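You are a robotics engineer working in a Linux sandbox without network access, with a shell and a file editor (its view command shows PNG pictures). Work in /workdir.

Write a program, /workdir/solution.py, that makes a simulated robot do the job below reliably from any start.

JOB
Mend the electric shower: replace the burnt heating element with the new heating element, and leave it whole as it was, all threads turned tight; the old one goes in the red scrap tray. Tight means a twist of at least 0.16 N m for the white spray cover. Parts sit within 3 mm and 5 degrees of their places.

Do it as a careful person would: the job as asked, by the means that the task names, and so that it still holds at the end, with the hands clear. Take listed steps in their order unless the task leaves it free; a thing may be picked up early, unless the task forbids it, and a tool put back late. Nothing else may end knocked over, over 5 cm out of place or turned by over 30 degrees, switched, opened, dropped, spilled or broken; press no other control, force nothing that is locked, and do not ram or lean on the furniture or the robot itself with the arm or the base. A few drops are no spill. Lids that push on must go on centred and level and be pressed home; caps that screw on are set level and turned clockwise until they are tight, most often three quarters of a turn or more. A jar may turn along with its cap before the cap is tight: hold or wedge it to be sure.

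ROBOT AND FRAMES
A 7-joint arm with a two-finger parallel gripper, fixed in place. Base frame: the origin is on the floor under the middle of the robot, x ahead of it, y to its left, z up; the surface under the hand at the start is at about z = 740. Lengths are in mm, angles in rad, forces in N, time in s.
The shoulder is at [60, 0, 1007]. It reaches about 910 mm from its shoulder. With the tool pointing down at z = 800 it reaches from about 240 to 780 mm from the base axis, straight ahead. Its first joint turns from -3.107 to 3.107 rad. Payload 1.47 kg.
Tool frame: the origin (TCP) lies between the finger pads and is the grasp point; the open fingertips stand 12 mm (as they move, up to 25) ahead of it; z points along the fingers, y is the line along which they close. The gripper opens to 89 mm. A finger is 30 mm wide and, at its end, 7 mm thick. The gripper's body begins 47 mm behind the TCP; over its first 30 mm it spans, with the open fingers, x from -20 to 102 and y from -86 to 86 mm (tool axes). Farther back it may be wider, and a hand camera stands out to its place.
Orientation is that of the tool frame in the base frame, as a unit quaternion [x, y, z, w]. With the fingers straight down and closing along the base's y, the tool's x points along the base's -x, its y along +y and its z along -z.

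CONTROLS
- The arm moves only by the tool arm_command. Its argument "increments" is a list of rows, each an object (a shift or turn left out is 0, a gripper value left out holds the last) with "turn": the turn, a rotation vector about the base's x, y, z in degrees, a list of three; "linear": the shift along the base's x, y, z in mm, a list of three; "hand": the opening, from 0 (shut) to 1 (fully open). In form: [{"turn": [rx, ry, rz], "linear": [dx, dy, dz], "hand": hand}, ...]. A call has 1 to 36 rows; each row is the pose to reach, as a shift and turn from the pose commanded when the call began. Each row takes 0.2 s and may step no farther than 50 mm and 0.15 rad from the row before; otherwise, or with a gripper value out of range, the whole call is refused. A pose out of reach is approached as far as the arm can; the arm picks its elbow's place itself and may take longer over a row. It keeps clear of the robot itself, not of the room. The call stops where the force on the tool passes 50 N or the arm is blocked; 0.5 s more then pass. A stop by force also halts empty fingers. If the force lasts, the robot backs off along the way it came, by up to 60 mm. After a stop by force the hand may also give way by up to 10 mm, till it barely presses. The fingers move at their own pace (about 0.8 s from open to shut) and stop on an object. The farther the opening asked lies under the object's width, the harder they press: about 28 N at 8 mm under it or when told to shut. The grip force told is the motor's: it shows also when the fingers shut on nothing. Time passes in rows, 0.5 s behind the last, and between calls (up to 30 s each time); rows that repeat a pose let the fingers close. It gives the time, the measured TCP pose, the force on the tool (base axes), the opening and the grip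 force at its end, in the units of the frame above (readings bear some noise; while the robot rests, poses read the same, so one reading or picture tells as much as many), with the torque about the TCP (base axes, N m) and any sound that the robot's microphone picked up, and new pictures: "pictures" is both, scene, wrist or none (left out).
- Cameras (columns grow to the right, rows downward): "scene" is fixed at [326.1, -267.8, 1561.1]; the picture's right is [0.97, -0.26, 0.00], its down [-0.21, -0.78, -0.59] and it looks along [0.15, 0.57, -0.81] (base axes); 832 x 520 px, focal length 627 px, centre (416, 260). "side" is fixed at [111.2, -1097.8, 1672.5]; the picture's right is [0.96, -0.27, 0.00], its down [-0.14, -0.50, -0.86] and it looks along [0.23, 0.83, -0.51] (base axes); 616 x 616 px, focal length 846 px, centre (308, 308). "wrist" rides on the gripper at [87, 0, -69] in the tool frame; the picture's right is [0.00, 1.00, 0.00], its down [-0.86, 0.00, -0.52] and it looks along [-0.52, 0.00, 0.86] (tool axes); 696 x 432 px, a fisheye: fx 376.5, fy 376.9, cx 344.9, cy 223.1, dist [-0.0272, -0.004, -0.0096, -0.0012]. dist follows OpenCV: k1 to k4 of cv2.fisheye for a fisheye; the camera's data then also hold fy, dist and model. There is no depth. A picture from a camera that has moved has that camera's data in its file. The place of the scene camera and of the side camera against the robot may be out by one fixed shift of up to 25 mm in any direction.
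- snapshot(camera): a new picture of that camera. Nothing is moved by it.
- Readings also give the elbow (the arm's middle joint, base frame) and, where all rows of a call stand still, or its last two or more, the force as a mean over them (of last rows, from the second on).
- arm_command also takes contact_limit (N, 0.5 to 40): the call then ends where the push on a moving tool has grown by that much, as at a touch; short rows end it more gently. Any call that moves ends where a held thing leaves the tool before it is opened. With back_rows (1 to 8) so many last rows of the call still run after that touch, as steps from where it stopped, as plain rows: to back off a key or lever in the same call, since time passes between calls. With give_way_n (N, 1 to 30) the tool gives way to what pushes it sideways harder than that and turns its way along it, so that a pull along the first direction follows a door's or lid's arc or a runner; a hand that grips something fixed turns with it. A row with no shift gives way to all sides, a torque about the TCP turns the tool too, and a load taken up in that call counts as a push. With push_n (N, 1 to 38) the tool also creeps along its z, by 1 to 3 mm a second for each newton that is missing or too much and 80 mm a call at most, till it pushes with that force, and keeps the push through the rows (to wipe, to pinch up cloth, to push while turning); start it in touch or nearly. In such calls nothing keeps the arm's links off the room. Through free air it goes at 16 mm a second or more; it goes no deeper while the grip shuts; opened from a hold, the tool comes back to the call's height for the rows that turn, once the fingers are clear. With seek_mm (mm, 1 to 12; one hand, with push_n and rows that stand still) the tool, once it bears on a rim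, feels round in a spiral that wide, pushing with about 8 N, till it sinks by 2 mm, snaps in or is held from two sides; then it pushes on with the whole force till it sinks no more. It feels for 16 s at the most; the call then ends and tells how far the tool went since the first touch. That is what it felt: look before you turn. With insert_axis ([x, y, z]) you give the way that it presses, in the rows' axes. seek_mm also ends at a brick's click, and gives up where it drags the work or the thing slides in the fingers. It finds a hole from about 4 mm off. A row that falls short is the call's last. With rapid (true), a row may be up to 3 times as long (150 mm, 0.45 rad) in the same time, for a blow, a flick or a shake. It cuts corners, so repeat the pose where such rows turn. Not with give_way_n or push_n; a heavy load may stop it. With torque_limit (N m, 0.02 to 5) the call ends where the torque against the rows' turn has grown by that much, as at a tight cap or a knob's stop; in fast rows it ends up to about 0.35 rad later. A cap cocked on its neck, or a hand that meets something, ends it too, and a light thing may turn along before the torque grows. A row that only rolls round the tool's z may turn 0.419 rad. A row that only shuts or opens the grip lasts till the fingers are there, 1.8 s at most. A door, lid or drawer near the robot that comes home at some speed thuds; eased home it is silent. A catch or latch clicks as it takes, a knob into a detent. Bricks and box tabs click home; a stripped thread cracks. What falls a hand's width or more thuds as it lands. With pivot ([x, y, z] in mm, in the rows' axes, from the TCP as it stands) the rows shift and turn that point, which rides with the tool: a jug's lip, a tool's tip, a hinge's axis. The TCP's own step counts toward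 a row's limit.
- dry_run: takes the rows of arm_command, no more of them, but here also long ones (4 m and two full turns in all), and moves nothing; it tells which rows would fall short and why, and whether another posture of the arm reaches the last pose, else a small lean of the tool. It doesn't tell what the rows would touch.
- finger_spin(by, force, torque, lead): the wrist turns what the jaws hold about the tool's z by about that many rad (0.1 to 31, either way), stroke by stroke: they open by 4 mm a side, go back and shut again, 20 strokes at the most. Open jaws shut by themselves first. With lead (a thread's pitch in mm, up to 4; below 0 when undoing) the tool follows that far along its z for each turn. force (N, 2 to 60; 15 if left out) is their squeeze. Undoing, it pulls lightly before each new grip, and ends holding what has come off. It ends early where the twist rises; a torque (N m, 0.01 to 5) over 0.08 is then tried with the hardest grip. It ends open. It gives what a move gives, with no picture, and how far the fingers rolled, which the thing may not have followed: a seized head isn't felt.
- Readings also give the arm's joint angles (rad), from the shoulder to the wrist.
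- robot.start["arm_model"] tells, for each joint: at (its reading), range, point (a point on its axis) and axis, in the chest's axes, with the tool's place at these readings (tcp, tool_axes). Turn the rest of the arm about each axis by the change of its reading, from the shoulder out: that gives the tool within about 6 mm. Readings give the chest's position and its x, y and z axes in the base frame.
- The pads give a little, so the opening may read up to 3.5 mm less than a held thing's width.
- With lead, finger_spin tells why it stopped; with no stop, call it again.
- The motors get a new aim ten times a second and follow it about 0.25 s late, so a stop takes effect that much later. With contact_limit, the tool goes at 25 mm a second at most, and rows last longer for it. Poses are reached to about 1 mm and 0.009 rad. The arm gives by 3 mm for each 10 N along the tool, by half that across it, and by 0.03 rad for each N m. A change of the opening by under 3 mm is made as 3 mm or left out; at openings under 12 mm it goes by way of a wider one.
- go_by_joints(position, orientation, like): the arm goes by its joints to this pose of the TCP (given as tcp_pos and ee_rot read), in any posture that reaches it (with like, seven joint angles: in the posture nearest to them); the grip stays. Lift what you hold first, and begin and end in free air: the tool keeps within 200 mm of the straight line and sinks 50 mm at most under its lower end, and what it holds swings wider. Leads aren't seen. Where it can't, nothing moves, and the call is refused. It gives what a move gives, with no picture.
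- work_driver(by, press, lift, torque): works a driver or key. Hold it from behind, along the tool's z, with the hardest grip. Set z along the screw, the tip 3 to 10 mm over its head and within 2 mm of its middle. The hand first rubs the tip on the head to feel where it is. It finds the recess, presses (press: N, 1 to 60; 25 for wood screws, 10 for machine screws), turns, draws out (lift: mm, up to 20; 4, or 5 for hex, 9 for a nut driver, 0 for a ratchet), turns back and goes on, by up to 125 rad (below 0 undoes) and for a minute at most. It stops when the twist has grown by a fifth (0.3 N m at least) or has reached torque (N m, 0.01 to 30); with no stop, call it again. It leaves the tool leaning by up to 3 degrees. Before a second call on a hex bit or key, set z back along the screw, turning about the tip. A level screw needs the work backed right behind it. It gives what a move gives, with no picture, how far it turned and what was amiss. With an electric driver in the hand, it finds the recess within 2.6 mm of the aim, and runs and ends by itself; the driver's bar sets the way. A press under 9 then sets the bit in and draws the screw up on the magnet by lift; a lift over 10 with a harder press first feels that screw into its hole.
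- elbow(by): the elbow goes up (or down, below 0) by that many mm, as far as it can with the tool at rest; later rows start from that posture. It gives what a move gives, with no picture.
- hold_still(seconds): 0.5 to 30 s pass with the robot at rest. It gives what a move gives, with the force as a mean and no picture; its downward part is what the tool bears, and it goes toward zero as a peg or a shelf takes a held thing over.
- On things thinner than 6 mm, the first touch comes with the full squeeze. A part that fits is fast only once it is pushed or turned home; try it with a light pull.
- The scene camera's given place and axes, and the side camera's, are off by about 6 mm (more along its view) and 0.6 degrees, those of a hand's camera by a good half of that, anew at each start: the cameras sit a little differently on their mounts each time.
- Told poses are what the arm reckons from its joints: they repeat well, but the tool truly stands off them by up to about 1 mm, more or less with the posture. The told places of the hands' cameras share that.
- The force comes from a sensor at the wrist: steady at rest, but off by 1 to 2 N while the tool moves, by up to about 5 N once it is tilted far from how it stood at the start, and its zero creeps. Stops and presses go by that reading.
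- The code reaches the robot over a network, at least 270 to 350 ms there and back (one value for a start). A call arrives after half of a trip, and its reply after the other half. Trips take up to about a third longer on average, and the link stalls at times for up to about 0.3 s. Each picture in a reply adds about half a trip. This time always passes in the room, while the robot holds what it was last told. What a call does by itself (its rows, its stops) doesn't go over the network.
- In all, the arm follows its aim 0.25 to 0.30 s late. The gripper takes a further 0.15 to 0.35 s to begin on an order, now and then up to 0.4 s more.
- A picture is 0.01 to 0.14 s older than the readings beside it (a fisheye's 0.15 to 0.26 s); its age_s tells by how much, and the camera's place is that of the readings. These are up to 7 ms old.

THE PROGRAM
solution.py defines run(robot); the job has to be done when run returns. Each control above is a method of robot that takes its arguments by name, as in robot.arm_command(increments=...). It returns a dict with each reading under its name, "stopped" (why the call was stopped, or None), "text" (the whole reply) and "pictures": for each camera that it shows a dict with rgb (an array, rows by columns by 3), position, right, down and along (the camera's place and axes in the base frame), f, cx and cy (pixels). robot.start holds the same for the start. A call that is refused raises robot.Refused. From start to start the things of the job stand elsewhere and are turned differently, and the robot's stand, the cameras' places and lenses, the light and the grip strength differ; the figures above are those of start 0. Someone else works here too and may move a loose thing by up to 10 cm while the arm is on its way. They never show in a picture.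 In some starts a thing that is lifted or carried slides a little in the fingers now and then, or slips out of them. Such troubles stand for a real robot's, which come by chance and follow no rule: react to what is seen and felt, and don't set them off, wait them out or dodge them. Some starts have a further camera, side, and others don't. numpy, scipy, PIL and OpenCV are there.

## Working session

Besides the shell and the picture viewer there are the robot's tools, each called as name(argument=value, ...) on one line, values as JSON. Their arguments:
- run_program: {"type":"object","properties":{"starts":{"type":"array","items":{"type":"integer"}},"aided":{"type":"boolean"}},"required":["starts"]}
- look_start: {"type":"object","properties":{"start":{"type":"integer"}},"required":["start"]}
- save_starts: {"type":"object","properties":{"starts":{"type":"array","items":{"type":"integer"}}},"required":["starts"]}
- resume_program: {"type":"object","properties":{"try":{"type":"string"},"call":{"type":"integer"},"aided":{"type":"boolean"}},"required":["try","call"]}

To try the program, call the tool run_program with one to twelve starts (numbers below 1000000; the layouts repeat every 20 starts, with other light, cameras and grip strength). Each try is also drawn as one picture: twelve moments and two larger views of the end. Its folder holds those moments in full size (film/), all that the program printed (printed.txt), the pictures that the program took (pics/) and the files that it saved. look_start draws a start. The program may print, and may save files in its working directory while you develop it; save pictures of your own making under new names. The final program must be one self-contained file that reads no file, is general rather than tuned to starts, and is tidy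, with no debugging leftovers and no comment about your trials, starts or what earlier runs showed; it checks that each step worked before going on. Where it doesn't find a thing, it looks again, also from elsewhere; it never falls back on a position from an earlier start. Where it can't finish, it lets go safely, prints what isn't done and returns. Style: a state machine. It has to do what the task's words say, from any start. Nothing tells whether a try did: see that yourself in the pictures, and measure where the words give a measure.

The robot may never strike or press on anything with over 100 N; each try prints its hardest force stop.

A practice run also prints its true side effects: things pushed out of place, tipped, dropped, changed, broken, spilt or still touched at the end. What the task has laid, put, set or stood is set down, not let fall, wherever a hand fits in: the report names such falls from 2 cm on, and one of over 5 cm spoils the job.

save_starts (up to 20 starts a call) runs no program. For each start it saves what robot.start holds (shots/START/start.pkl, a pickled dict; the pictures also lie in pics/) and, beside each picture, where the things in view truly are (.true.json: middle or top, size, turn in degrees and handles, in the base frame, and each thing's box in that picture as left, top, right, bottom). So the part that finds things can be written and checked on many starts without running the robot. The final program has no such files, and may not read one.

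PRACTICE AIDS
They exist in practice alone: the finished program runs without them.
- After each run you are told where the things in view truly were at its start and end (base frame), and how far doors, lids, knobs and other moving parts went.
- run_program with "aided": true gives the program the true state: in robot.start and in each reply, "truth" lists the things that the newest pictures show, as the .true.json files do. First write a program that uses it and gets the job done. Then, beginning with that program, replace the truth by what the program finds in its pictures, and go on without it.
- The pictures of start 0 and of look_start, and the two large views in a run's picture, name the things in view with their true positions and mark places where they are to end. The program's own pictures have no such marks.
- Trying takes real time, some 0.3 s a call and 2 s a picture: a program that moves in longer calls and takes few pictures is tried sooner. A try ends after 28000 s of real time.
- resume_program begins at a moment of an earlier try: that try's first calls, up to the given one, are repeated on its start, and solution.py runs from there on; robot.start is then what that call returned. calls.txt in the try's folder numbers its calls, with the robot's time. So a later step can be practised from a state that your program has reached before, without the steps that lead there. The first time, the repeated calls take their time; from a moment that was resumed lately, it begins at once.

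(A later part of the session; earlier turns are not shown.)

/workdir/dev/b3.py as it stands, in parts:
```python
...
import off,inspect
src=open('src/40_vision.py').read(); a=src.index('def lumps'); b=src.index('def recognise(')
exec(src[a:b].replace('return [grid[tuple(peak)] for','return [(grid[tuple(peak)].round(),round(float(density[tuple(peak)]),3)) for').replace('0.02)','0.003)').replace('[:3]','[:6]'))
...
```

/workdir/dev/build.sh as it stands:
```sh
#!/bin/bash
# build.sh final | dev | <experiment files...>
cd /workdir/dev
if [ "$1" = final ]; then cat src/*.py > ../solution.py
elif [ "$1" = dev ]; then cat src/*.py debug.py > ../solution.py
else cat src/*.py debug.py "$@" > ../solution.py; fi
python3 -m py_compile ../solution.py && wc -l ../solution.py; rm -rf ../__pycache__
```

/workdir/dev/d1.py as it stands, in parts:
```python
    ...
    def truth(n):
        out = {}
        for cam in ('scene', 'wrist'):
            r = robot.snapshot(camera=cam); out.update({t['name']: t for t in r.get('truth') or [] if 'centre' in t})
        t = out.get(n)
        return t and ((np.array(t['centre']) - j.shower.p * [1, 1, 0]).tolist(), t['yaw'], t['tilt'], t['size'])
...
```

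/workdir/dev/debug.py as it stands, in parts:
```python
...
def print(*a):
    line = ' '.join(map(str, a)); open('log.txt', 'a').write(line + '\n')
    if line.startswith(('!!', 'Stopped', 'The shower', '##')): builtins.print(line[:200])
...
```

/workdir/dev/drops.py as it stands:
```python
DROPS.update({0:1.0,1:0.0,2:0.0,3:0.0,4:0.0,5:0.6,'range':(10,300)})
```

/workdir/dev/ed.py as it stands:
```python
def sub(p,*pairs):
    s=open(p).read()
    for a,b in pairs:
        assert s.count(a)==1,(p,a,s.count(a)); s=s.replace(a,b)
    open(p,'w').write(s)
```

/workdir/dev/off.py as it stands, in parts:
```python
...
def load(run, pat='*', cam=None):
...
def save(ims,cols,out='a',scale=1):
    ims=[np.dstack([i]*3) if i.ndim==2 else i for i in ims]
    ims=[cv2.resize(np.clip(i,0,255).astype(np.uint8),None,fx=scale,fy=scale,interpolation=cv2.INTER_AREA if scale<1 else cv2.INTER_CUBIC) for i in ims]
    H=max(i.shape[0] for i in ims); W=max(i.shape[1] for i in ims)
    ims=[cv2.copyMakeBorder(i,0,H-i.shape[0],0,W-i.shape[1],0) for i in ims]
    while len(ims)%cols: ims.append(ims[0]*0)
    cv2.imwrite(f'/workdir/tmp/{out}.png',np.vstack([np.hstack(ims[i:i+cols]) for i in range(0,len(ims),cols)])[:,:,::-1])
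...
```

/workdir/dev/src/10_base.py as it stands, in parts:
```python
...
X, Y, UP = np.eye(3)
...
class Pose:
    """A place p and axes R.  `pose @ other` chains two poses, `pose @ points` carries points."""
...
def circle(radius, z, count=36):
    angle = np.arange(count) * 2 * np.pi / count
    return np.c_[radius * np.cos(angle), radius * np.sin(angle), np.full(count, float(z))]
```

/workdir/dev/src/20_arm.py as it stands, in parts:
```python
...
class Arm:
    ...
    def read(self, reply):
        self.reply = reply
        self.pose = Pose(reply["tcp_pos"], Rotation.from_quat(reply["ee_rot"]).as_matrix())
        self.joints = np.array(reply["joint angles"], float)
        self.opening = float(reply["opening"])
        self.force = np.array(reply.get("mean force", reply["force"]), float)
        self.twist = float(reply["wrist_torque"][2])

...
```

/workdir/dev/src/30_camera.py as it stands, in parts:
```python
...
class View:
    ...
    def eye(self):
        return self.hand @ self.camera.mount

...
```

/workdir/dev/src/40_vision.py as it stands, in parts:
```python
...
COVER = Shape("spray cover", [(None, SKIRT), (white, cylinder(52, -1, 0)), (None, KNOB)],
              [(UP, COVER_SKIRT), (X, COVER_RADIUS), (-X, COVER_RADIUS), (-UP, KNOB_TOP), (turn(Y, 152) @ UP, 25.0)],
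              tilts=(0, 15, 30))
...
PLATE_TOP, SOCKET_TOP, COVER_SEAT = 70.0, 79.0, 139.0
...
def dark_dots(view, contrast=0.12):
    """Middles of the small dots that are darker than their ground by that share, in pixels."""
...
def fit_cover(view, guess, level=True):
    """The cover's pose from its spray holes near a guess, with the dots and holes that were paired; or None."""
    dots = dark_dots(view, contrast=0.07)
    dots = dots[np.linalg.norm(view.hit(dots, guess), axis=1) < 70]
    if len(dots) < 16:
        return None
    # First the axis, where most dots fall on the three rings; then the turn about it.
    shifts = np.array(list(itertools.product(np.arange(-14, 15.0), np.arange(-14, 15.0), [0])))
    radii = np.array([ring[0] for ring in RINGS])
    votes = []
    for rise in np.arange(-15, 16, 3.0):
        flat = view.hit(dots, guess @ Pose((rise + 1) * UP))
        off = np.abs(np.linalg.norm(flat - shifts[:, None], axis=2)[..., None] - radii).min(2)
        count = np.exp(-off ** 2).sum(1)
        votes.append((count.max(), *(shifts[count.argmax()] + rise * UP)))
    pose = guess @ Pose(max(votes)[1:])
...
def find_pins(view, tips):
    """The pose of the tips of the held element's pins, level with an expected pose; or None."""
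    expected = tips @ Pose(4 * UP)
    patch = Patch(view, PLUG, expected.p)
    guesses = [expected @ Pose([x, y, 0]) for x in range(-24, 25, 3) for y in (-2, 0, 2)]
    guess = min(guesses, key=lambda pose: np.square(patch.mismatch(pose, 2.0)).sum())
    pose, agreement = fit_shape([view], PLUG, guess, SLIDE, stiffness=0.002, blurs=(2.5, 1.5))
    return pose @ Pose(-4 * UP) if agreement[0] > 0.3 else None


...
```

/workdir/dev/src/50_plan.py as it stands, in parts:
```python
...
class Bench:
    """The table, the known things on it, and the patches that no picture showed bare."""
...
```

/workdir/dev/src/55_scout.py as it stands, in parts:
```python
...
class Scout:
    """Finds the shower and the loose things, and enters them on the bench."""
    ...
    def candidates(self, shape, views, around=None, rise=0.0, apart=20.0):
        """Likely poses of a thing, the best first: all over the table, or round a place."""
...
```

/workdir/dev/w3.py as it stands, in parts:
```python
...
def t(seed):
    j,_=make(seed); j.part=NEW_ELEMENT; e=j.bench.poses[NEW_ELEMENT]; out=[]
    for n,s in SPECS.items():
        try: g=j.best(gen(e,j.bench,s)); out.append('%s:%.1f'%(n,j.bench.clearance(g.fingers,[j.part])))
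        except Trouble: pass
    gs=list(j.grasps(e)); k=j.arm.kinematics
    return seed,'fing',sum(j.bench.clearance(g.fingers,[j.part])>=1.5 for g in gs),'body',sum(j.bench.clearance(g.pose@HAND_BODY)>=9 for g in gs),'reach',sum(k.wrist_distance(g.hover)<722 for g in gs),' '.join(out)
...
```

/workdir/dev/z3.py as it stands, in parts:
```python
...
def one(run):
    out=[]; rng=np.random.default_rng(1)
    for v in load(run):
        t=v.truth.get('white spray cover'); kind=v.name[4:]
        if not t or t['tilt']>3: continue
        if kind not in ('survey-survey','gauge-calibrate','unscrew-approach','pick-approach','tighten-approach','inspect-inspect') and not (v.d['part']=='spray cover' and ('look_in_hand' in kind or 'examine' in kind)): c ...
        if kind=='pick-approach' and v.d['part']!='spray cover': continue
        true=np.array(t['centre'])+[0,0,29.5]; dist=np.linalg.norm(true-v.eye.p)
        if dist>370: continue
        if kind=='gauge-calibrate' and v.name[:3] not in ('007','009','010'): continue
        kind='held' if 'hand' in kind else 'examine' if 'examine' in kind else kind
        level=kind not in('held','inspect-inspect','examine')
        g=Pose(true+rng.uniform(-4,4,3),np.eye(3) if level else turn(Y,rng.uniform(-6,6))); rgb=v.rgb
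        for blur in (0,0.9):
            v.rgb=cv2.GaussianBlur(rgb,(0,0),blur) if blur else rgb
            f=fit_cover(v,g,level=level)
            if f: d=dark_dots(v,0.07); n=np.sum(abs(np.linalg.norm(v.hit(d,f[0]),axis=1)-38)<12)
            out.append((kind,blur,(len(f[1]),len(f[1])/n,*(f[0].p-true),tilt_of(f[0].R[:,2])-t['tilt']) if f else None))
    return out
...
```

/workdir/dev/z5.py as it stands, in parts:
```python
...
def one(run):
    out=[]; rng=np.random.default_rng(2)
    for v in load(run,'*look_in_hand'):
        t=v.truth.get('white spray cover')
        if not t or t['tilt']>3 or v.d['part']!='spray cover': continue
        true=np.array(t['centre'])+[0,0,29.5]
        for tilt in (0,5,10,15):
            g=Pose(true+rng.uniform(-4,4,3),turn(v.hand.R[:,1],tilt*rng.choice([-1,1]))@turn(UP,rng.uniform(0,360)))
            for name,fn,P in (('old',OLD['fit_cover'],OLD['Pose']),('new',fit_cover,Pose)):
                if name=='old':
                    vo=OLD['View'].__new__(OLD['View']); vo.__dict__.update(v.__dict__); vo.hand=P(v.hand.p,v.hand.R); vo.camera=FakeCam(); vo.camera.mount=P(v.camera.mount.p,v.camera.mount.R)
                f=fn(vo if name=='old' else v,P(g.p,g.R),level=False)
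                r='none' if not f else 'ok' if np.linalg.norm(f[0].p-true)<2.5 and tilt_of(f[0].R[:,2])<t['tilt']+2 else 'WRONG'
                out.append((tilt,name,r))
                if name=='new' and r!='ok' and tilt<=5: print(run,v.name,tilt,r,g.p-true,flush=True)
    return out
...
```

run_program(starts=[598,409,462,577,595,600,601,602,603,604], aided=true)

```text
start 598: the program ran to its end; ended at 840 s after 368 calls; force stops 0; side effects: none; picture: runs/057_start598/film.png
truly, at the start (base frame, mm): new heating element middle [435.0, 387.0, 749.0], turned -11.0 degrees; white spray cover middle [570.0, 250.0, 850.0], turned -90.0 degrees; red scrap tray top [471.0, 55.0, 744.0], turned -100.0 degrees; element board middle [510.0, 440.0, 749.0], turned -90.0 degrees
truly, at the end (base frame, mm): new heating element middle [570.0, 250.0, 838.0], turned 90.0 degrees; white spray cover middle [570.0, 250.0, 850.0], turned 153.0 degrees; burnt heating element middle [468.0, 44.0, 753.0], turned -10.0 degrees; red scrap tray top [471.0, 55.0, 744.0], turned -100.0 degrees; element board middle [510.0, 440.0, 749.0], turned -90.0 degrees; red scrap tray middle [471.0, 55.0, 754.0], turned -100.0 degrees; leaflet middle [771.0, 449.0, 873.0], turned -82.0 degrees
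!! 0 park: the part has slipped from the fingers | p [ 556.  219. 1011.] op 0 call 98
!! 3 plug: the pins or their holes are not seen | p [550. 250. 886.] op 20 call 208
The shower is mended.

start 409: the program ran to its end; ended at 707 s after 327 calls; force stops 0; side effects: none; picture: runs/057_start409/film.png
truly, at the start (base frame, mm): new heating element middle [541.0, 152.0, 749.0], turned 85.0 degrees; white spray cover middle [570.0, 50.0, 850.0], turned -90.0 degrees; red scrap tray top [626.0, -150.0, 744.0], turned -75.0 degrees; element board middle [510.0, 240.0, 749.0], turned -90.0 degrees
truly, at the end (base frame, mm): new heating element middle [570.0, 50.0, 838.0], turned 91.0 degrees; white spray cover middle [570.0, 50.0, 850.0], turned 176.0 degrees; burnt heating element middle [627.0, -160.0, 753.0], turned 14.0 degrees; red scrap tray top [626.0, -150.0, 744.0], turned -75.0 degrees; element board middle [510.0, 240.0, 749.0], turned -90.0 degrees; red scrap tray middle [626.0, -150.0, 754.0], turned -75.0 degrees; leaflet middle [785.0, 385.0, 873.0], turned -91.0 degrees
The shower is mended.

start 462: the program ran to its end; ended at 677 s after 295 calls; force stops 0; side effects: none; picture: runs/057_start462/film.png
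truly, at the start (base frame, mm): new heating element middle [470.0, 303.0, 749.0], turned -178.0 degrees; white spray cover middle [570.0, 250.0, 850.0], turned -90.0 degrees; red scrap tray top [484.0, 68.0, 744.0], turned -55.0 degrees
truly, at the end (base frame, mm): new heating element middle [570.0, 250.0, 838.0], turned 90.0 degrees; white spray cover middle [570.0, 250.0, 850.0], turned 155.0 degrees; burnt heating element middle [490.0, 63.0, 753.0], turned 35.0 degrees; red scrap tray top [484.0, 68.0, 744.0], turned -55.0 degrees; red scrap tray middle [484.0, 68.0, 754.0], turned -55.0 degrees; element board middle [510.0, 440.0, 749.0], turned -90.0 degrees; leaflet middle [843.0, 412.0, 873.0], turned -79.0 degrees
The shower is mended.

start 577: the program ran to its end; ended at 815 s after 367 calls; force stops 0; side effects: none; picture: runs/057_start577/film.png
truly, at the start (base frame, mm): new heating element middle [457.0, 364.0, 749.0], turned -32.0 degrees; white spray cover middle [570.0, 350.0, 850.0], turned -90.0 degrees; red scrap tray top [580.0, 101.0, 744.0], turned -57.0 degrees; element board middle [510.0, 540.0, 749.0], turned -90.0 degrees
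truly, at the end (base frame, mm): new heating element middle [570.0, 350.0, 838.0], turned 91.0 degrees; white spray cover middle [570.0, 350.0, 850.0], turned 152.0 degrees; burnt heating element middle [585.0, 98.0, 753.0], turned 32.0 degrees; red scrap tray top [580.0, 101.0, 744.0], turned -57.0 degrees; element board middle [510.0, 540.0, 749.0], turned -90.0 degrees; red scrap tray middle [580.0, 101.0, 754.0], turned -57.0 degrees; leaflet middle [788.0, 628.0, 873.0], turned -78.0 degrees
!! 0 park: the part has slipped from the fingers | p [ 530.  265. 1010.] op 2 call 89
!! 5 set_on: the part has slipped from the fingers | p [419.  30. 894.] op 0 call 271
!! 5 pick: the part has slipped from the fingers | p [414.  50. 885.] op 28 call 287
The shower is mended.

start 595: the program ran to its end; ended at 693 s after 318 calls; force stops 0; side effects: none; picture: runs/057_start595/film.png
truly, at the start (base frame, mm): new heating element middle [473.0, 317.0, 749.0], turned -19.0 degrees; white spray cover middle [570.0, 300.0, 850.0], turned -90.0 degrees; red scrap tray top [509.0, 115.0, 744.0], turned -99.0 degrees; red scrap tray middle [509.0, 115.0, 754.0], turned -99.0 degrees
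truly, at the end (base frame, mm): new heating element middle [570.0, 300.0, 838.0], turned 91.0 degrees; white spray cover middle [570.0, 300.0, 850.0], turned 156.0 degrees; burnt heating element middle [510.0, 104.0, 753.0], turned -8.0 degrees; red scrap tray top [509.0, 115.0, 744.0], turned -99.0 degrees; red scrap tray middle [509.0, 115.0, 754.0], turned -99.0 degrees; element board middle [510.0, 490.0, 749.0], turned -90.0 degrees; leaflet middle [879.0, 538.0, 873.0], turned -92.0 degrees
!! 5 set_on: the part has slipped from the fingers | p [570. 300. 966.] op 29 call 261
The shower is mended.

start 600: the program ran to its end; ended at 699 s after 312 calls; force stops 0; side effects: none; picture: runs/057_start600/film.png
truly, at the start (base frame, mm): new heating element middle [483.0, 226.0, 754.0], turned -98.0 degrees; white spray cover middle [570.0, 150.0, 850.0], turned -90.0 degrees; red scrap tray top [458.0, 16.0, 744.0], turned -60.0 degrees; red scrap tray middle [458.0, 16.0, 754.0], turned -60.0 degrees
truly, at the end (base frame, mm): new heating element middle [570.0, 150.0, 838.0], turned 91.0 degrees; white spray cover middle [570.0, 150.0, 850.0], turned 170.0 degrees; burnt heating element middle [465.0, 8.0, 753.0], turned 29.0 degrees; red scrap tray top [458.0, 16.0, 744.0], turned -60.0 degrees; red scrap tray middle [458.0, 16.0, 754.0], turned -60.0 degrees; element board middle [510.0, 340.0, 749.0], turned -90.0 degrees; leaflet middle [778.0, 399.0, 873.0], turned -81.0 degrees
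The shower is mended.

start 601: the program ran to its end; ended at 728 s after 328 calls; force stops 0; side effects: none; picture: runs/057_start601/film.png
truly, at the start (base frame, mm): new heating element middle [618.0, 488.0, 749.0], turned 41.0 degrees; white spray cover middle [570.0, 350.0, 850.0], turned -90.0 degrees; red scrap tray top [441.0, 206.0, 744.0], turned -123.0 degrees
truly, at the end (base frame, mm): new heating element middle [570.0, 350.0, 838.0], turned 89.0 degrees; white spray cover middle [570.0, 350.0, 850.0], turned 151.0 degrees; burnt heating element middle [450.0, 216.0, 753.0], turned 148.0 degrees; red scrap tray top [441.0, 206.0, 744.0], turned -123.0 degrees; red scrap tray middle [441.0, 206.0, 754.0], turned -123.0 degrees; element board middle [510.0, 540.0, 749.0], turned -90.0 degrees; leaflet middle [813.0, 429.0, 873.0], turned -85.0 degrees
!! 5 pick: the grip missed the spray cover | p [320. 350. 845.] op 0 call 247
The shower is mended.

start 602: the program ran to its end; ended at 736 s after 316 calls; force stops 0; side effects: none; picture: runs/057_start602/film.png
truly, at the start (base frame, mm): new heating element middle [470.0, 303.0, 749.0], turned -178.0 degrees; white spray cover middle [570.0, 250.0, 850.0], turned -90.0 degrees; red scrap tray top [484.0, 68.0, 744.0], turned -55.0 degrees
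truly, at the end (base frame, mm): new heating element middle [570.0, 250.0, 838.0], turned 92.0 degrees; white spray cover middle [570.0, 250.0, 850.0], turned 162.0 degrees; burnt heating element middle [491.0, 63.0, 753.0], turned 35.0 degrees; red scrap tray top [484.0, 68.0, 744.0], turned -55.0 degrees; red scrap tray middle [484.0, 68.0, 754.0], turned -55.0 degrees; element board middle [510.0, 440.0, 749.0], turned -90.0 degrees; leaflet middle [843.0, 412.0, 873.0], turned -79.0 degrees
The shower is mended.

start 603: the program ran to its end; ended at 775 s after 351 calls; force stops 0; side effects: none; picture: runs/057_start603/film.png
truly, at the start (base frame, mm): new heating element middle [578.0, 622.0, 749.0], turned 125.0 degrees; white spray cover middle [570.0, 400.0, 850.0], turned -90.0 degrees; red scrap tray top [397.0, 313.0, 744.0], turned -105.0 degrees
truly, at the end (base frame, mm): new heating element middle [570.0, 400.0, 838.0], turned 92.0 degrees; white spray cover middle [570.0, 400.0, 850.0], turned 152.0 degrees; burnt heating element middle [400.0, 318.0, 753.0], turned 167.0 degrees; red scrap tray top [397.0, 313.0, 744.0], turned -105.0 degrees; red scrap tray middle [397.0, 313.0, 754.0], turned -105.0 degrees; element board middle [510.0, 590.0, 749.0], turned -90.0 degrees; leaflet middle [829.0, 517.0, 873.0], turned -85.0 degrees
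!! -1 survey: the shower was not found | p [ 824.  211. 1095.] op 89 call 16
The shower is mended.

start 604: the program ran to its end; ended at 697 s after 312 calls; force stops 0; side effects: none; picture: runs/057_start604/film.png
truly, at the start (base frame, mm): new heating element middle [449.0, -140.0, 749.0], turned 102.0 degrees; white spray cover middle [570.0, -350.0, 850.0], turned -90.0 degrees; red scrap tray top [448.0, -526.0, 744.0], turned -101.0 degrees; element board middle [510.0, -160.0, 749.0], turned -90.0 degrees; red scrap tray middle [448.0, -526.0, 754.0], turned -101.0 degrees
truly, at the end (base frame, mm): new heating element middle [570.0, -350.0, 838.0], turned 91.0 degrees; white spray cover middle [570.0, -350.0, 850.0], turned -137.0 degrees; burnt heating element middle [452.0, -516.0, 753.0], turned 170.0 degrees; red scrap tray top [448.0, -527.0, 744.0], turned -101.0 degrees; element board middle [510.0, -160.0, 749.0], turned -90.0 degrees; red scrap tray middle [448.0, -527.0, 754.0], turned -101.0 degrees; leaflet middle [763.0, -21.0, 873.0], turned -96.0 degrees
!! 1 park: the part has slipped from the fingers | p [ 279. -530.  831.] op 39 call 106
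The shower is mended.
```

```bash
cd /workdir/dev; head -14 ../runs/057_start603/log.txt | cut -c1-200; grep -B8 -A2 '!! 3' ../runs/057_start598/log.txt | cut -c1-200; grep -B7 -A8 '!! 5' ../runs/057_start601/log.txt | cut -c1-200; cat > z8.py <<'E'
exec(open('/workdir/dev/off.py').read())
vs=load('057_start603',list(range(0,8)))
s=Scout.__new__(Scout); s.bench=Bench(740.0)
g=s.candidates(COVER,vs[:3],rise=62); print([x.p for x in g])
v=vs[3]; d=dark_dots(v,0.07); im=cv2.resize(v.rgb,None,fx=2,fy=2,interpolation=cv2.INTER_CUBIC)
for x in d: cv2.circle(im,tuple((x*2+.5).round().astype(int)),5,(255,0,0),1)
print(v.eye.p,fit_cover(v,g[0]), [ (lambda f:f and (f[0].p,len(f[1])))(fit_cover(v,Pose([570,400,z]))) for z in (869,879,889)])
w=load('057_start598','*find_holes')
save([im[130:700,400:1000]]+[cv2.resize(x.rgb[150:340,250:450],None,fx=3,fy=3,interpolation=cv2.INTER_CUBIC) for x in w],3)
E
OMP_NUM_THREADS=1 python3 z8.py
```

```text
== survey spray t=0 call 0
   measure 3 spray cover None truth ([570.0, 400.0, 850.0], -90.0, 0) 
   measure 4 spray cover None truth ([570.0, 400.0, 850.0], -90.0, 0) 
   measure 5 spray cover None truth ([570.0, 400.0, 850.0], -90.0, 0) 
   measure 6 spray cover None truth ([570.0, 400.0, 850.0], -90.0, 0) 
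!! -1 survey: the shower was not found | p [ 824.  211. 1095.] op 89 call 16
   q [ 0.1   0.62  0.25  1.21 -0.26  0.52  0.14] ['survey', 'survey']
== recover spray t=37 call 16
   release spray cover [ 824.2  211.1 1094.9] T 0.18
== survey spray t=41 call 19
   measure 10 spray cover at [567.9 403.5 860.5] tilt 0.0 err [-2.1  3.5 10.5] (yaw -90.0 tilt 0) 
   measure 13 scrap tray at [394.1 315.9 765. ] tilt 0.0 err [-2.9  2.9 11. ] (yaw -105.0 tilt 0) agree [0.92]
   measure 13 element board at [507.3 592.5 760. ] tilt 0.0 err [-2.7  2.5 11. ] (yaw -90.0 tilt 0) agree [0.91]
   measure 13 new heating element at [574.4 624.9 760. ] tilt 90.0 err [-3.6  2.9 11. ] (yaw 125.0 tilt 90) agree [0.68 0.27]
   grasp [429.47 357.31 768.81] pitch 55 heading 79 38 20 cost -2.0 feel ready
   touch 0.2 [429.8 357.3 766.6] F [-0.5 -0.8  1. ]
   shut 20.0 gf 27.8 p [429.6 357.6 768.9]
== plug new t=460 call 197
   tap True [550.9 286.2 868. ] aimed [550.66 285.88 859.72] F [-0.7 -0.6  0.9] 
   touch 0.3 [550.9 286.2 868. ] F [-0.7 -0.6  0.9]
   pins 38 None [0.3] ([571.0, 250.0, 855.0], 3)
   holes [-0.15  0.08  0.  ]
!! 3 plug: the pins or their holes are not seen | p [550. 250. 886.] op 20 call 208
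   q [ 0.87  0.17 -0.41  2.28 -0.94  0.26 -1.79] ['plug', 'find_holes']
== recover new t=480 call 208
   bear 37 [570.9 350.  896.4] F [-2.57 -2.55 31.61] 
   OFF [ -4.3  -3.  -24.8] [3.97 2.02 6.55]
   touch 0.1 [570.7 349.6 896.7] F [ 0.3 -0.3  0.5]
== pick spray t=535 call 241
   grasp [320.53 350.46 844.57] pitch -0 heading 0 58 40.0 cost 0.0  ready
   measure 35 spray cover at [320.1 350.3 787.8] tilt 0.2 err [ 0.1 -0.7  0.8] (yaw 145.0 tilt 0) 
   grasp [320.26 350.15 844.76] pitch -0 heading 0 58 40.0 cost 0.0  ready
!! 5 pick: the grip missed the spray cover | p [320. 350. 845.] op 0 call 247
   q [ 0.64  0.08  0.29  2.34 -0.04  0.73  0.95] ['pick', 'shut']
== recover spray t=547 call 247
   release spray cover [320.3 350.1 844.8] T 0.01
== locate spray t=553 call 250
   measure 36 spray cover at [279.5 418.2 787.3] tilt 0.0 err [0.5 0.2 0.3] (yaw 146.0 tilt 0) 
   examined 39 spray cover at [279.5 418.2 787.3] tilt 0.0 err [0.5 0.2 0.3] (yaw 146.0 tilt 0) agree [0.98]
   measure 39 spray cover at [279.  418.1 787.3] tilt 0.0 err [0.  0.1 0.3] (yaw 146.0 tilt 0) 
   examined 42 spray cover at [279.  418.1 787.3] tilt 0.0 err [0.  0.1 0.3] (yaw 146.0 tilt 0) agree [0.98]
[array([574., 422., 879.]), array([196., 322., 879.]), array([ 218., -454.,  879.]), array([922., 236., 879.])]
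[ 574.57  423.37 1158.96] None [(array([569.19, 404.26, 889.79]), 66), (array([569.19, 404.26, 889.79]), 66), (array([569.19, 404.26, 889.79]), 66)]
```

View /workdir/tmp/a.png

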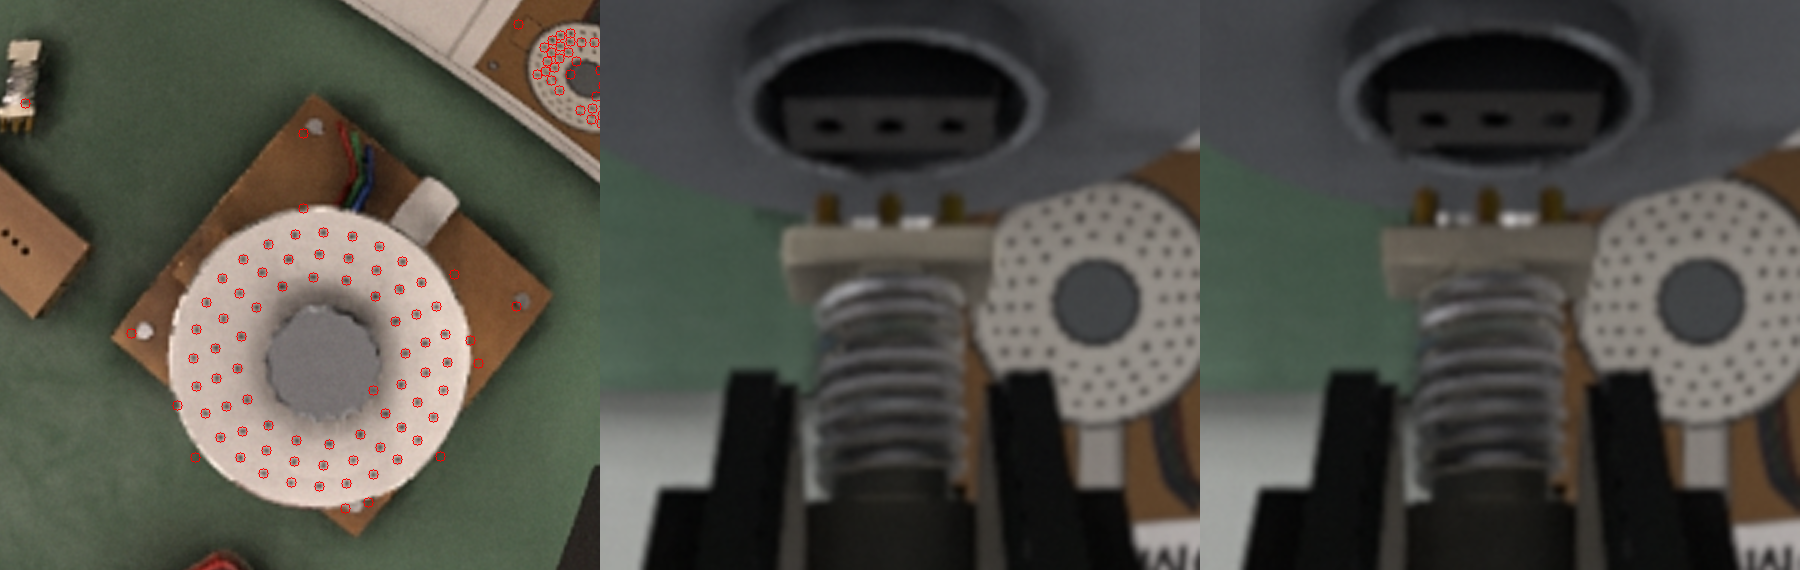

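```bash
cd /workdir/dev; python3 - <<'E'
from ed import sub
sub('src/40_vision.py',('np.arange(-14, 15.0), np.arange(-14, 15.0), [0])','np.arange(-24, 25.0), np.arange(-24, 25.0), [0])'))
E
cat > z9.py <<'E'
exec(open('/workdir/dev/off.py').read())
from multiprocessing import Pool
AG=[0]; _fs=fit_shape
def fit_shape(*a,**k):
    r=_fs(*a,**k); AG[0]=r[1][0]; return (r[0],np.array([1.0]))
def one(run):
    out=[]
    for v in load(run,'*find_holes'):
        if not v.d.get('shower'): continue
        sock=Pose(*v.d['shower'])@Pose(SOCKET_TOP*UP); t=v.truth.get('new heating element')
        p=find_pins(v,sock@Pose(9*UP)); a=AG[0]
        q=find_pins(v,sock@Pose([0,45,9])); b=AG[0]; q=find_pins(v,sock@Pose([0,-45,9])); b=max(b,AG[0])
        out.append((round(float(a),2),run,v.name[:3],(p.p-t['centre'])[:2].round(1).tolist() if t else None,t and t['tilt'],round(float(b),2)))
    return out
runs=[r for r in sorted(os.listdir('/workdir/runs')) if 'start' in r and os.path.exists(f'/workdir/runs/{r}/log.txt') and int(r[:3])>=36]
res=sorted(sum(Pool(2).map(one,runs),[]),key=lambda x:x[0]); print(len(res))
for x in res[:10]+res[len(res)//2:len(res)//2+4]: print(x)
print('off target',sorted(x[5] for x in res)[-12:])
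E
OMP_NUM_THREADS=1 timeout 500 python3 z9.py
```

```text
96
(0.0, '054_start577', '027', [6.7, 1.4], 23, 0.0)
(0.1, '052_start556', '027', [6.2, 0.9], 12, 0.0)
(0.18, '054_start572', '027', [4.2, -0.2], 9, 0.0)
(0.29, '057_start598', '038', [1.3, -0.1], 3, 0.0)
(0.39, '057_start577', '037', [-0.9, -1.0], 0, 0.01)
(0.39, '057_start598', '043', [0.9, 0.1], 1, 0.0)
(0.41, '040_start12', '031', [1.7, 0.5], 1, 0.0)
(0.41, '043_start432', '027', [0.3, -0.4], 1, 0.0)
(0.41, '057_start595', '027', [0.2, 0.0], 2, 0.0)
(0.42, '052_start548', '035', [1.5, -0.3], 2, 0.0)
(0.55, '052_start505', '031', [0.9, -0.4], 2, 0.0)
(0.55, '053_start563', '053', [0.9, 0.2], 0, 0.0)
(0.55, '053_start567', '032', [-5.0, 0.3], 1, 0.0)
(0.56, '037_start0', '031', [1.4, -1.0], 1, 0.03)
off target [0.02, 0.02, 0.02, 0.02, 0.03, 0.03, 0.03, 0.04, 0.06, 0.08, 0.09, 0.11]
```

```bash
cd /workdir/dev; sed -i 's/f=fn(vo if name==.old. else v,P(g.p,g.R),level=False)/f=fn(vo,P(g.p,g.R),level=False) if name=="old" else (lambda h:h and (v.hand@h,))(measure_held(v,COVER,v.hand.inverse()@g))/; s/for tilt in (0,5,10,15)/for tilt in (0,10,15)/; s/(.old.,OLD\[.fit_cover.\],OLD\[.Pose.\]),(.new.,fit_cover,Pose))/("new",fit_cover,Pose),)/' z5.py; time OMP_NUM_THREADS=1 timeout 570 python3 z5.py
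```

```text
(0, 'new', 'ok') 90
(10, 'new', 'ok') 90
(15, 'new', 'none') 10
(15, 'new', 'ok') 80
real	1m20.075s
user	2m32.148s
sys	0m0.326s
```

```bash
cd /workdir/dev; python3 - <<'E'
from ed import sub
sub('src/40_vision.py',('if agreement[0] > 0.3 else None','if agreement[0] > 0.22 else None'))
E
sed -i 's/for blur in (0,0.9)/for blur in (0,)/' z3.py; OMP_NUM_THREADS=1 timeout 570 python3 z3.py; ./build.sh drops.py
```

```text
0.2670679206186158
('examine', 0) 36 / 36 pairs min 56 med 66 share min 0.95 err mean [0.09 0.2  0.57 0.22] sd [0.43 0.43 0.43 0.14]
('gauge-calibrate', 0) 90 / 90 pairs min 62 med 66 share min 0.95 err mean [-0.47  0.47 -0.16  0.  ] sd [2.68 2.57 4.32 0.  ]
('held', 0) 89 / 90 pairs min 34 med 43 share min 0.76 err mean [-0.06 -0.04  0.14  0.28] sd [0.45 0.41 0.58 0.19]
('inspect-inspect', 0) 30 / 30 pairs min 65 med 66 share min 0.94 err mean [ 0.02 -0.18 -0.23  0.25] sd [0.25 0.44 0.56 0.1 ]
('pick-approach', 0) 34 / 34 pairs min 52 med 66 share min 0.97 err mean [-0.12  0.08  0.8   0.  ] sd [0.42 0.43 0.37 0.  ]
('survey-survey', 0) 120 / 120 pairs min 19 med 59 share min 0.94 err mean [0.45 1.37 0.22 0.  ] sd [2.38 2.56 4.73 0.  ]
('tighten-approach', 0) 30 / 30 pairs min 64 med 66 share min 0.97 err mean [ 0.1  -0.09 -0.05  0.  ] sd [0.27 0.39 0.53 0.  ]
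('unscrew-approach', 0) 31 / 31 pairs min 63 med 66 share min 0.94 err mean [ 0.15 -0.1  -0.04  0.  ] sd [0.28 0.44 0.5  0.  ]
1865 ../solution.py
```

run_program(starts=[605,606,607,608,610,612,613,615], aided=true)

```text
start 605: the program ran to its end; ended at 833 s after 367 calls; force stops 0; side effects: none; picture: runs/058_start605/film.png
truly, at the start (base frame, mm): new heating element middle [432.0, 463.0, 749.0], turned 164.0 degrees; white spray cover middle [570.0, 250.0, 850.0], turned -90.0 degrees; red scrap tray top [531.0, -6.0, 744.0], turned -58.0 degrees
truly, at the end (base frame, mm): new heating element middle [570.0, 250.0, 838.0], turned 90.0 degrees; white spray cover middle [570.0, 250.0, 850.0], turned 129.0 degrees; burnt heating element middle [533.0, -12.0, 753.0], turned 31.0 degrees; red scrap tray top [531.0, -6.0, 744.0], turned -58.0 degrees; element board middle [510.0, 440.0, 749.0], turned -90.0 degrees; red scrap tray middle [531.0, -6.0, 754.0], turned -58.0 degrees; leaflet middle [818.0, 508.0, 873.0], turned -97.0 degrees
## drop 0 at [  1.   0. 211.] -> (array([-17.,  17., 110.]), 17)
!! 0 park: the part has slipped from the fingers (test) | p [ 570.  251. 1009.] op 52 call 100
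## drop 5 at [-214.   -0.  275.] -> (array([-209.,  -39.,   47.]), 0)
!! 5 set_on: the part has slipped from the fingers (test) | p [ 427.  249. 1014.] op 52 call 284
The shower is mended.

start 606: the program ran to its end; ended at 789 s after 345 calls; force stops 0; side effects: none; picture: runs/058_start606/film.png
truly, at the start (base frame, mm): new heating element middle [434.0, 400.0, 749.0], turned -102.0 degrees; white spray cover middle [570.0, 250.0, 850.0], turned -90.0 degrees; red scrap tray top [527.0, 59.0, 744.0], turned -125.0 degrees; red scrap tray middle [527.0, 59.0, 754.0], turned -125.0 degrees
truly, at the end (base frame, mm): new heating element middle [570.0, 250.0, 838.0], turned 90.0 degrees; white spray cover middle [570.0, 250.0, 850.0], turned 49.0 degrees; burnt heating element middle [519.0, 53.0, 753.0], turned -31.0 degrees; red scrap tray top [527.0, 63.0, 744.0], turned -125.0 degrees; red scrap tray middle [527.0, 63.0, 754.0], turned -125.0 degrees; element board middle [510.0, 440.0, 749.0], turned -90.0 degrees; leaflet middle [853.0, 424.0, 873.0], turned -91.0 degrees
## drop 0 at [  0.  -0. 210.] -> (array([ 14.,   9., 110.]), 11)
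!! 0 park: the part has slipped from the fingers (test) | p [ 570.  250. 1010.] op 52 call 93
## drop 5 at [ -95. -319.  316.] -> (array([ -47., -401.,   46.]), 0)
!! 5 set_on: the part has slipped from the fingers (test) | p [ 501.  -21. 1078.] op 52 call 251
The shower is mended.

start 607: the program ran to its end; ended at 813 s after 354 calls; force stops 0; side effects: none; picture: runs/058_start607/film.png
truly, at the start (base frame, mm): new heating element middle [617.0, 399.0, 749.0], turned 88.0 degrees; white spray cover middle [570.0, 300.0, 850.0], turned -90.0 degrees; red scrap tray top [559.0, 86.0, 744.0], turned -123.0 degrees; red scrap tray middle [559.0, 86.0, 754.0], turned -123.0 degrees
truly, at the end (base frame, mm): new heating element middle [570.0, 300.0, 838.0], turned 89.0 degrees; white spray cover middle [570.0, 300.0, 850.0], turned 142.0 degrees; burnt heating element middle [557.0, 82.0, 753.0], turned -31.0 degrees; red scrap tray top [559.0, 87.0, 744.0], turned -123.0 degrees; element board middle [510.0, 490.0, 749.0], turned -90.0 degrees; red scrap tray middle [559.0, 87.0, 754.0], turned -123.0 degrees; leaflet middle [809.0, 599.0, 873.0], turned -81.0 degrees
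## drop 0 at [-125.   -5.  270.] -> (array([-161.,    1.,   47.]), 0)
!! 0 park: the part has slipped from the fingers (test) | p [ 383.  293. 1010.] op 51 call 96
## drop 5 at [-250.  -10.  118.] -> (array([-240.,   -4.,   47.]), 0)
!! 5 pick: the part has slipped from the fingers (test) | p [321. 290. 885.] op 52 call 279
The shower is mended.

start 608: the program ran to its end; ended at 762 s after 337 calls; force stops 0; side effects: none; picture: runs/058_start608/film.png
truly, at the start (base frame, mm): new heating element middle [472.0, 357.0, 749.0], turned 151.0 degrees; white spray cover middle [570.0, 350.0, 850.0], turned -90.0 degrees; red scrap tray top [593.0, 170.0, 744.0], turned -79.0 degrees
truly, at the end (base frame, mm): new heating element middle [570.0, 350.0, 838.0], turned 92.0 degrees; white spray cover middle [570.0, 350.0, 850.0], turned 138.0 degrees; burnt heating element middle [597.0, 167.0, 753.0], turned 11.0 degrees; red scrap tray top [593.0, 171.0, 744.0], turned -79.0 degrees; red scrap tray middle [593.0, 171.0, 754.0], turned -79.0 degrees; element board middle [510.0, 540.0, 749.0], turned -90.0 degrees; leaflet middle [827.0, 621.0, 873.0], turned -80.0 degrees
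## drop 0 at [-113. -180.  270.] -> (array([-135., -273.,   46.]), 0)
!! 0 park: the part has slipped from the fingers (test) | p [ 419.  110. 1010.] op 52 call 97
!! 1 park: the part has slipped from the fingers | p [300. 531. 894.] op 16 call 117
The shower is mended.

start 610: the program ran to its end; ended at 842 s after 390 calls; force stops 0; side effects: none; picture: runs/058_start610/film.png
truly, at the start (base frame, mm): new heating element middle [525.0, 455.0, 749.0], turned -87.0 degrees; white spray cover middle [570.0, 350.0, 850.0], turned -90.0 degrees; red scrap tray top [402.0, 239.0, 744.0], turned -116.0 degrees; red scrap tray middle [402.0, 239.0, 754.0], turned -116.0 degrees
truly, at the end (base frame, mm): new heating element middle [570.0, 350.0, 838.0], turned 90.0 degrees; white spray cover middle [570.0, 350.0, 850.0], turned -174.0 degrees; burnt heating element middle [406.0, 244.0, 753.0], turned 151.0 degrees; red scrap tray top [402.0, 238.0, 744.0], turned -116.0 degrees; red scrap tray middle [402.0, 238.0, 754.0], turned -116.0 degrees; element board middle [510.0, 545.0, 749.0], turned -93.0 degrees; leaflet middle [806.0, 634.0, 873.0], turned -89.0 degrees
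## drop 0 at [-116.    9.  270.] -> (array([-89.,  77.,  58.]), 12)
!! 0 park: the part has slipped from the fingers (test) | p [ 377.  365. 1010.] op 52 call 98
## drop 5 at [-154.   11.  274.] -> (array([-127.,   79.,   46.]), 0)
!! 5 set_on: the part has slipped from the fingers (test) | p [ 492.  356. 1014.] op 52 call 303
The shower is mended.

start 612: the program ran to its end; ended at 461 s after 198 calls; force stops 0; side effects: none; picture: runs/058_start612/film.png
truly, at the start (base frame, mm): new heating element middle [599.0, 438.0, 749.0], turned -119.0 degrees; white spray cover middle [570.0, 250.0, 850.0], turned -90.0 degrees; red scrap tray top [417.0, 95.0, 744.0], turned -122.0 degrees; red scrap tray middle [417.0, 95.0, 754.0], turned -122.0 degrees
truly, at the end (base frame, mm): new heating element middle [599.0, 438.0, 749.0], turned -119.0 degrees; blue chamber cup middle [570.0, 250.0, 841.0], turned -90.0 degrees; white spray cover middle [240.0, 275.0, 790.0], turned 22.0 degrees; red scrap tray top [417.0, 95.0, 744.0], turned -122.0 degrees; red scrap tray middle [417.0, 95.0, 754.0], turned -122.0 degrees; element board middle [510.0, 440.0, 749.0], turned -90.0 degrees
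## drop 0 at [-94.   7. 270.] -> (array([-329.,   25.,   50.]), 152)
!! 0 park: the part has slipped from the fingers (test) | p [ 414.  262. 1010.] op 52 call 95
!! 0 pick: the spray cover has moved | p [262. 200. 897.] op 89 call 117
!! 0 pick: the spray cover has moved | p [261. 199. 896.] op 89 call 130
!! 0 pick: the spray cover has moved | p [261. 199. 898.] op 89 call 143
!! 0 pick: the spray cover has moved | p [259. 200. 896.] op 89 call 156
!! 0 pick: the spray cover has moved | p [260. 198. 897.] op 89 call 169
!! 0 pick: the spray cover has moved | p [260. 199. 897.] op 89 call 182
!! 0 pick: the spray cover has moved | p [260. 199. 898.] op 89 call 195
Stopped: the spray cover has moved.  Not done: taking the spray cover off; taking the blue cup off; putting the burnt heating element into the scrap tray; plugging the new heating element in; putting

start 613: the program ran to its end; ended at 1351 s after 580 calls; force stops 0; side effects: shower cover on the floor; picture: runs/058_start613/film.png
truly, at the start (base frame, mm): new heating element middle [604.0, 521.0, 749.0], turned -71.0 degrees; white spray cover middle [570.0, 350.0, 850.0], turned -90.0 degrees; red scrap tray top [419.0, 161.0, 744.0], turned -111.0 degrees
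truly, at the end (base frame, mm): new heating element middle [570.0, 350.0, 838.0], turned 90.0 degrees; blue chamber cup middle [570.0, 350.0, 841.0], turned -90.0 degrees; white spray cover middle [-318.0, 1467.0, 56.0], turned -116.0 degrees; burnt heating element middle [423.0, 168.0, 753.0], turned 159.0 degrees; red scrap tray top [419.0, 161.0, 744.0], turned -111.0 degrees; leaflet middle [779.0, 471.0, 873.0], turned -82.0 degrees; element board middle [510.0, 540.0, 749.0], turned -90.0 degrees; red scrap tray middle [419.0, 161.0, 754.0], turned -111.0 degrees
## drop 0 at [  0.   1. 240.] -> (array([ -0.,  -0., 116.]), 0)
!! 0 park: the part has slipped from the fingers (test) | p [ 534.  356. 1010.] op 52 call 101
!! 3 pick: the new heating element has moved | p [537. 597. 889.] op 89 call 205
## drop 5 at [-143.   23.  274.] -> (array([-839.,  285., -668.]), 34)
!! 5 set_on: the part has slipped from the fingers (test) | p [ 499.  361. 1014.] op 52 call 320
!! 5 locate: the spray cover was not found | p [ 580.  396. 1024.] op 88 call 383
!! 5 locate: the spray cover was not found | p [ 586.  282. 1025.] op 88 call 436
!! 5 locate: the spray cover was not found | p [ 590.  387. 1024.] op 88 call 510
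!! 5 locate: the spray cover was not found | p [ 590.  387. 1024.] op 88 call 577
Stopped: the spray cover was not found.  Not done: screwing the spray cover on tight

start 615: the program ran to its end; ended at 1013 s after 447 calls; force stops 0; side effects: none; picture: runs/058_start615/film.png
truly, at the start (base frame, mm): new heating element middle [473.0, 317.0, 749.0], turned -19.0 degrees; white spray cover middle [570.0, 300.0, 850.0], turned -90.0 degrees; red scrap tray top [509.0, 115.0, 744.0], turned -99.0 degrees; red scrap tray middle [509.0, 115.0, 754.0], turned -99.0 degrees
truly, at the end (base frame, mm): new heating element middle [473.0, 317.0, 749.0], turned -19.0 degrees; blue chamber cup middle [570.0, 300.0, 841.0], turned -90.0 degrees; white spray cover middle [731.0, 302.0, 797.0], turned -84.0 degrees; red scrap tray top [509.0, 115.0, 744.0], turned -99.0 degrees; leaflet middle [879.0, 538.0, 873.0], turned -92.0 degrees; red scrap tray middle [509.0, 115.0, 754.0], turned -99.0 degrees; element board middle [513.0, 491.0, 749.0], turned -87.0 degrees
## drop 0 at [-139.  117.  270.] -> (array([150., 100.,  55.]), 90)
!! 0 park: the part has slipped from the fingers (test) | p [ 376.  463. 1012.] op 52 call 94
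!! 0 locate: a place cannot be looked at | p [ 722.  294. 1006.] op 89 call 119
!! 0 locate: a place cannot be looked at | p [ 723.  294. 1007.] op 89 call 144
!! 0 locate: a place cannot be looked at | p [ 725.  295. 1006.] op 89 call 169
!! 0 locate: a place cannot be looked at | p [ 723.  294. 1006.] op 89 call 194
!! 0 locate: a place cannot be looked at | p [ 723.  294. 1006.] op 89 call 219
!! 0 locate: a place cannot be looked at | p [ 725.  294. 1007.] op 89 call 244
!! 0 locate: a place cannot be looked at | p [ 726.  294. 1006.] op 89 call 269
!! 0 locate: a place cannot be looked at | p [ 725.  296. 1006.] op 89 call 294
!! 0 locate: a place cannot be looked at | p [ 724.  296. 1006.] op 89 call 319
!! 0 locate: a place cannot be looked at | p [ 724.  295. 1006.] op 89 call 344
!! 0 locate: a place cannot be looked at | p [ 723.  294. 1007.] op 89 call 369
!! 0 locate: a place cannot be looked at | p [ 724.  294. 1006.] op 89 call 394
!! 0 locate: a place cannot be looked at | p [ 725.  294. 1006.] op 89 call 419
!! 0 locate: a place cannot be looked at | p [ 725.  294. 1006.] op 89 call 444
Stopped: a place cannot be looked at.  Not done: taking the spray cover off; taking the blue cup off; putting the burnt heating element into the scrap tray; plugging the new heating element in; puttin
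```

```bash
cd /workdir/dev; sed -n '/## drop/,$p' ../runs/058_start612/log.txt | cut -c1-190 | head -42; ls ../runs/058_start612 | sed -n 17,40p | tr '\n' ' '; python3 mont.py ../runs/058_start612/0{16,17,18,19,20,21,22,23,24,25,26,27}_*.pkl -c 4 -s 0.65
```

```text
## drop 0 at [-94.   7. 270.] -> (array([-329.,   25.,   50.]), 152)
!! 0 park: the part has slipped from the fingers (test) | p [ 414.  262. 1010.] op 52 call 95
   q [ 0.53 -0.12  0.1   2.05  0.02  1.21  1.04] ['park', 'travel', '_drop_trace']
    : [70.8, 12.0, 1304.2] | joints allow a turn about the tool's z of: [1.92, -4.014] | 
== recover spray t=233 call 95
   release spray cover [ 413.9  261.8 1010.3] T 0.0
== locate spray t=239 call 98
   closed end False 0.094 4 19 face tilt 25
   examined 20 spray cover at [239.4 276.1 789.3] tilt 154.7 err [-0.6  1.1 -0.7] (yaw 22.0 tilt 152) agree [0.93]
   closed end False 0.222 4 23 face tilt 28
   measure 20 spray cover at [239.6 275.7 791.2] tilt 152.0 err [-0.4  0.7  1.2] (yaw 22.0 tilt 152) 
   examined 24 spray cover at [239.6 275.7 791.2] tilt 152.0 err [-0.4  0.7  1.2] (yaw 22.0 tilt 152) agree [0.99]
== pick spray t=286 call 115
   grasp [274.34 224.41 843.85] pitch 0 heading 61 26 3.0 cost 6.2  
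   measure 24 spray cover at [227.3 274.7 791.2] tilt 152.0 err [-12.7  -0.3   1.2] (yaw 22.0 tilt 152) 
!! 0 pick: the spray cover has moved | p [262. 200. 897.] op 89 call 117
   q [ 0.89 -0.58 -0.1   2.78 -0.08  0.94 -0.23] ['pick', 'approach']
== recover spray t=288 call 117
   release spray cover [261.5 199.5 897.1] T 0.0
== locate spray t=293 call 120
   closed end False 0.239 3 28 face tilt 28
   examined 29 spray cover at [239.5 275.2 791.2] tilt 152.3 err [-0.5  0.2  1.2] (yaw 22.0 tilt 152) agree [0.91]
== pick spray t=314 call 128
   grasp [273.86 223.81 843.88] pitch 0 heading 61 26 3.0 cost 6.2  
   measure 29 spray cover at [225.7 273.6 791.2] tilt 152.3 err [-14.3  -1.4   1.2] (yaw 22.0 tilt 152) 
!! 0 pick: the spray cover has moved | p [261. 199. 896.] op 89 call 130
   q [ 1.03 -0.59 -0.25  2.77 -0.17  0.96 -0.15] ['pick', 'approach']
== recover spray t=316 call 130
   release spray cover [261.2 198.8 896.3] T 0.0
== locate spray t=321 call 133
   closed end False 0.230 5 33 face tilt 28
   examined 34 spray cover at [239.2 275.4 791.7] tilt 152.2 err [-0.8  0.4  1.7] (yaw 22.0 tilt 152) agree [0.91]
== pick spray t=343 call 141
   grasp [273.95 224.24 844.43] pitch 0 heading 61 26 3.0 cost 6.2  
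   measure 34 spray cover at [226.4 274.3 791.7] tilt 152.2 err [-13.6  -0.7   1.7] (yaw 22.0 tilt 152) 
!! 0 pick: the spray cover has moved | p [261. 199. 898.] op 89 call 143
   q [ 1.17 -0.62 -0.39  2.76 -0.26  0.98 -0.07] ['pick', 'approach']
== recover spray t=345 call 143
   release spray cover [261.  199.3 898.1] T 0.0
== locate spray t=350 call 146
   closed end False 0.253 2 38 face tilt 27
   examined 39 spray cover at [239.4 275.  791.1] tilt 152.6 err [-0.6 -0.   1.1] (yaw 22.0 tilt 152) agree [0.91]
016_locate-examine.pkl 017_locate-examine.pkl 018_locate-examine.pkl 019_locate-tell_ends.pkl 020_locate-examine.pkl 021_locate-examine.pkl 022_locate-examine.pkl 023_locate-tell_ends.pkl 024_pick-approach.pkl 025_locate-examine.pkl 026_locate-examine.pkl 027_locate-examine.pkl 028_locate-tell_ends.pkl 029_pick-approach.pkl 030_locate-examine.pkl 031_locate-examine.pkl 032_locate-examine.pkl 033_locate-tell_ends.pkl 034_pick-approach.pkl 035_locate-examine.pkl 036_locate-examine.pkl 037_locate-examine.pkl 038_locate-tell_ends.pkl 039_pick-approach.pkl 
```

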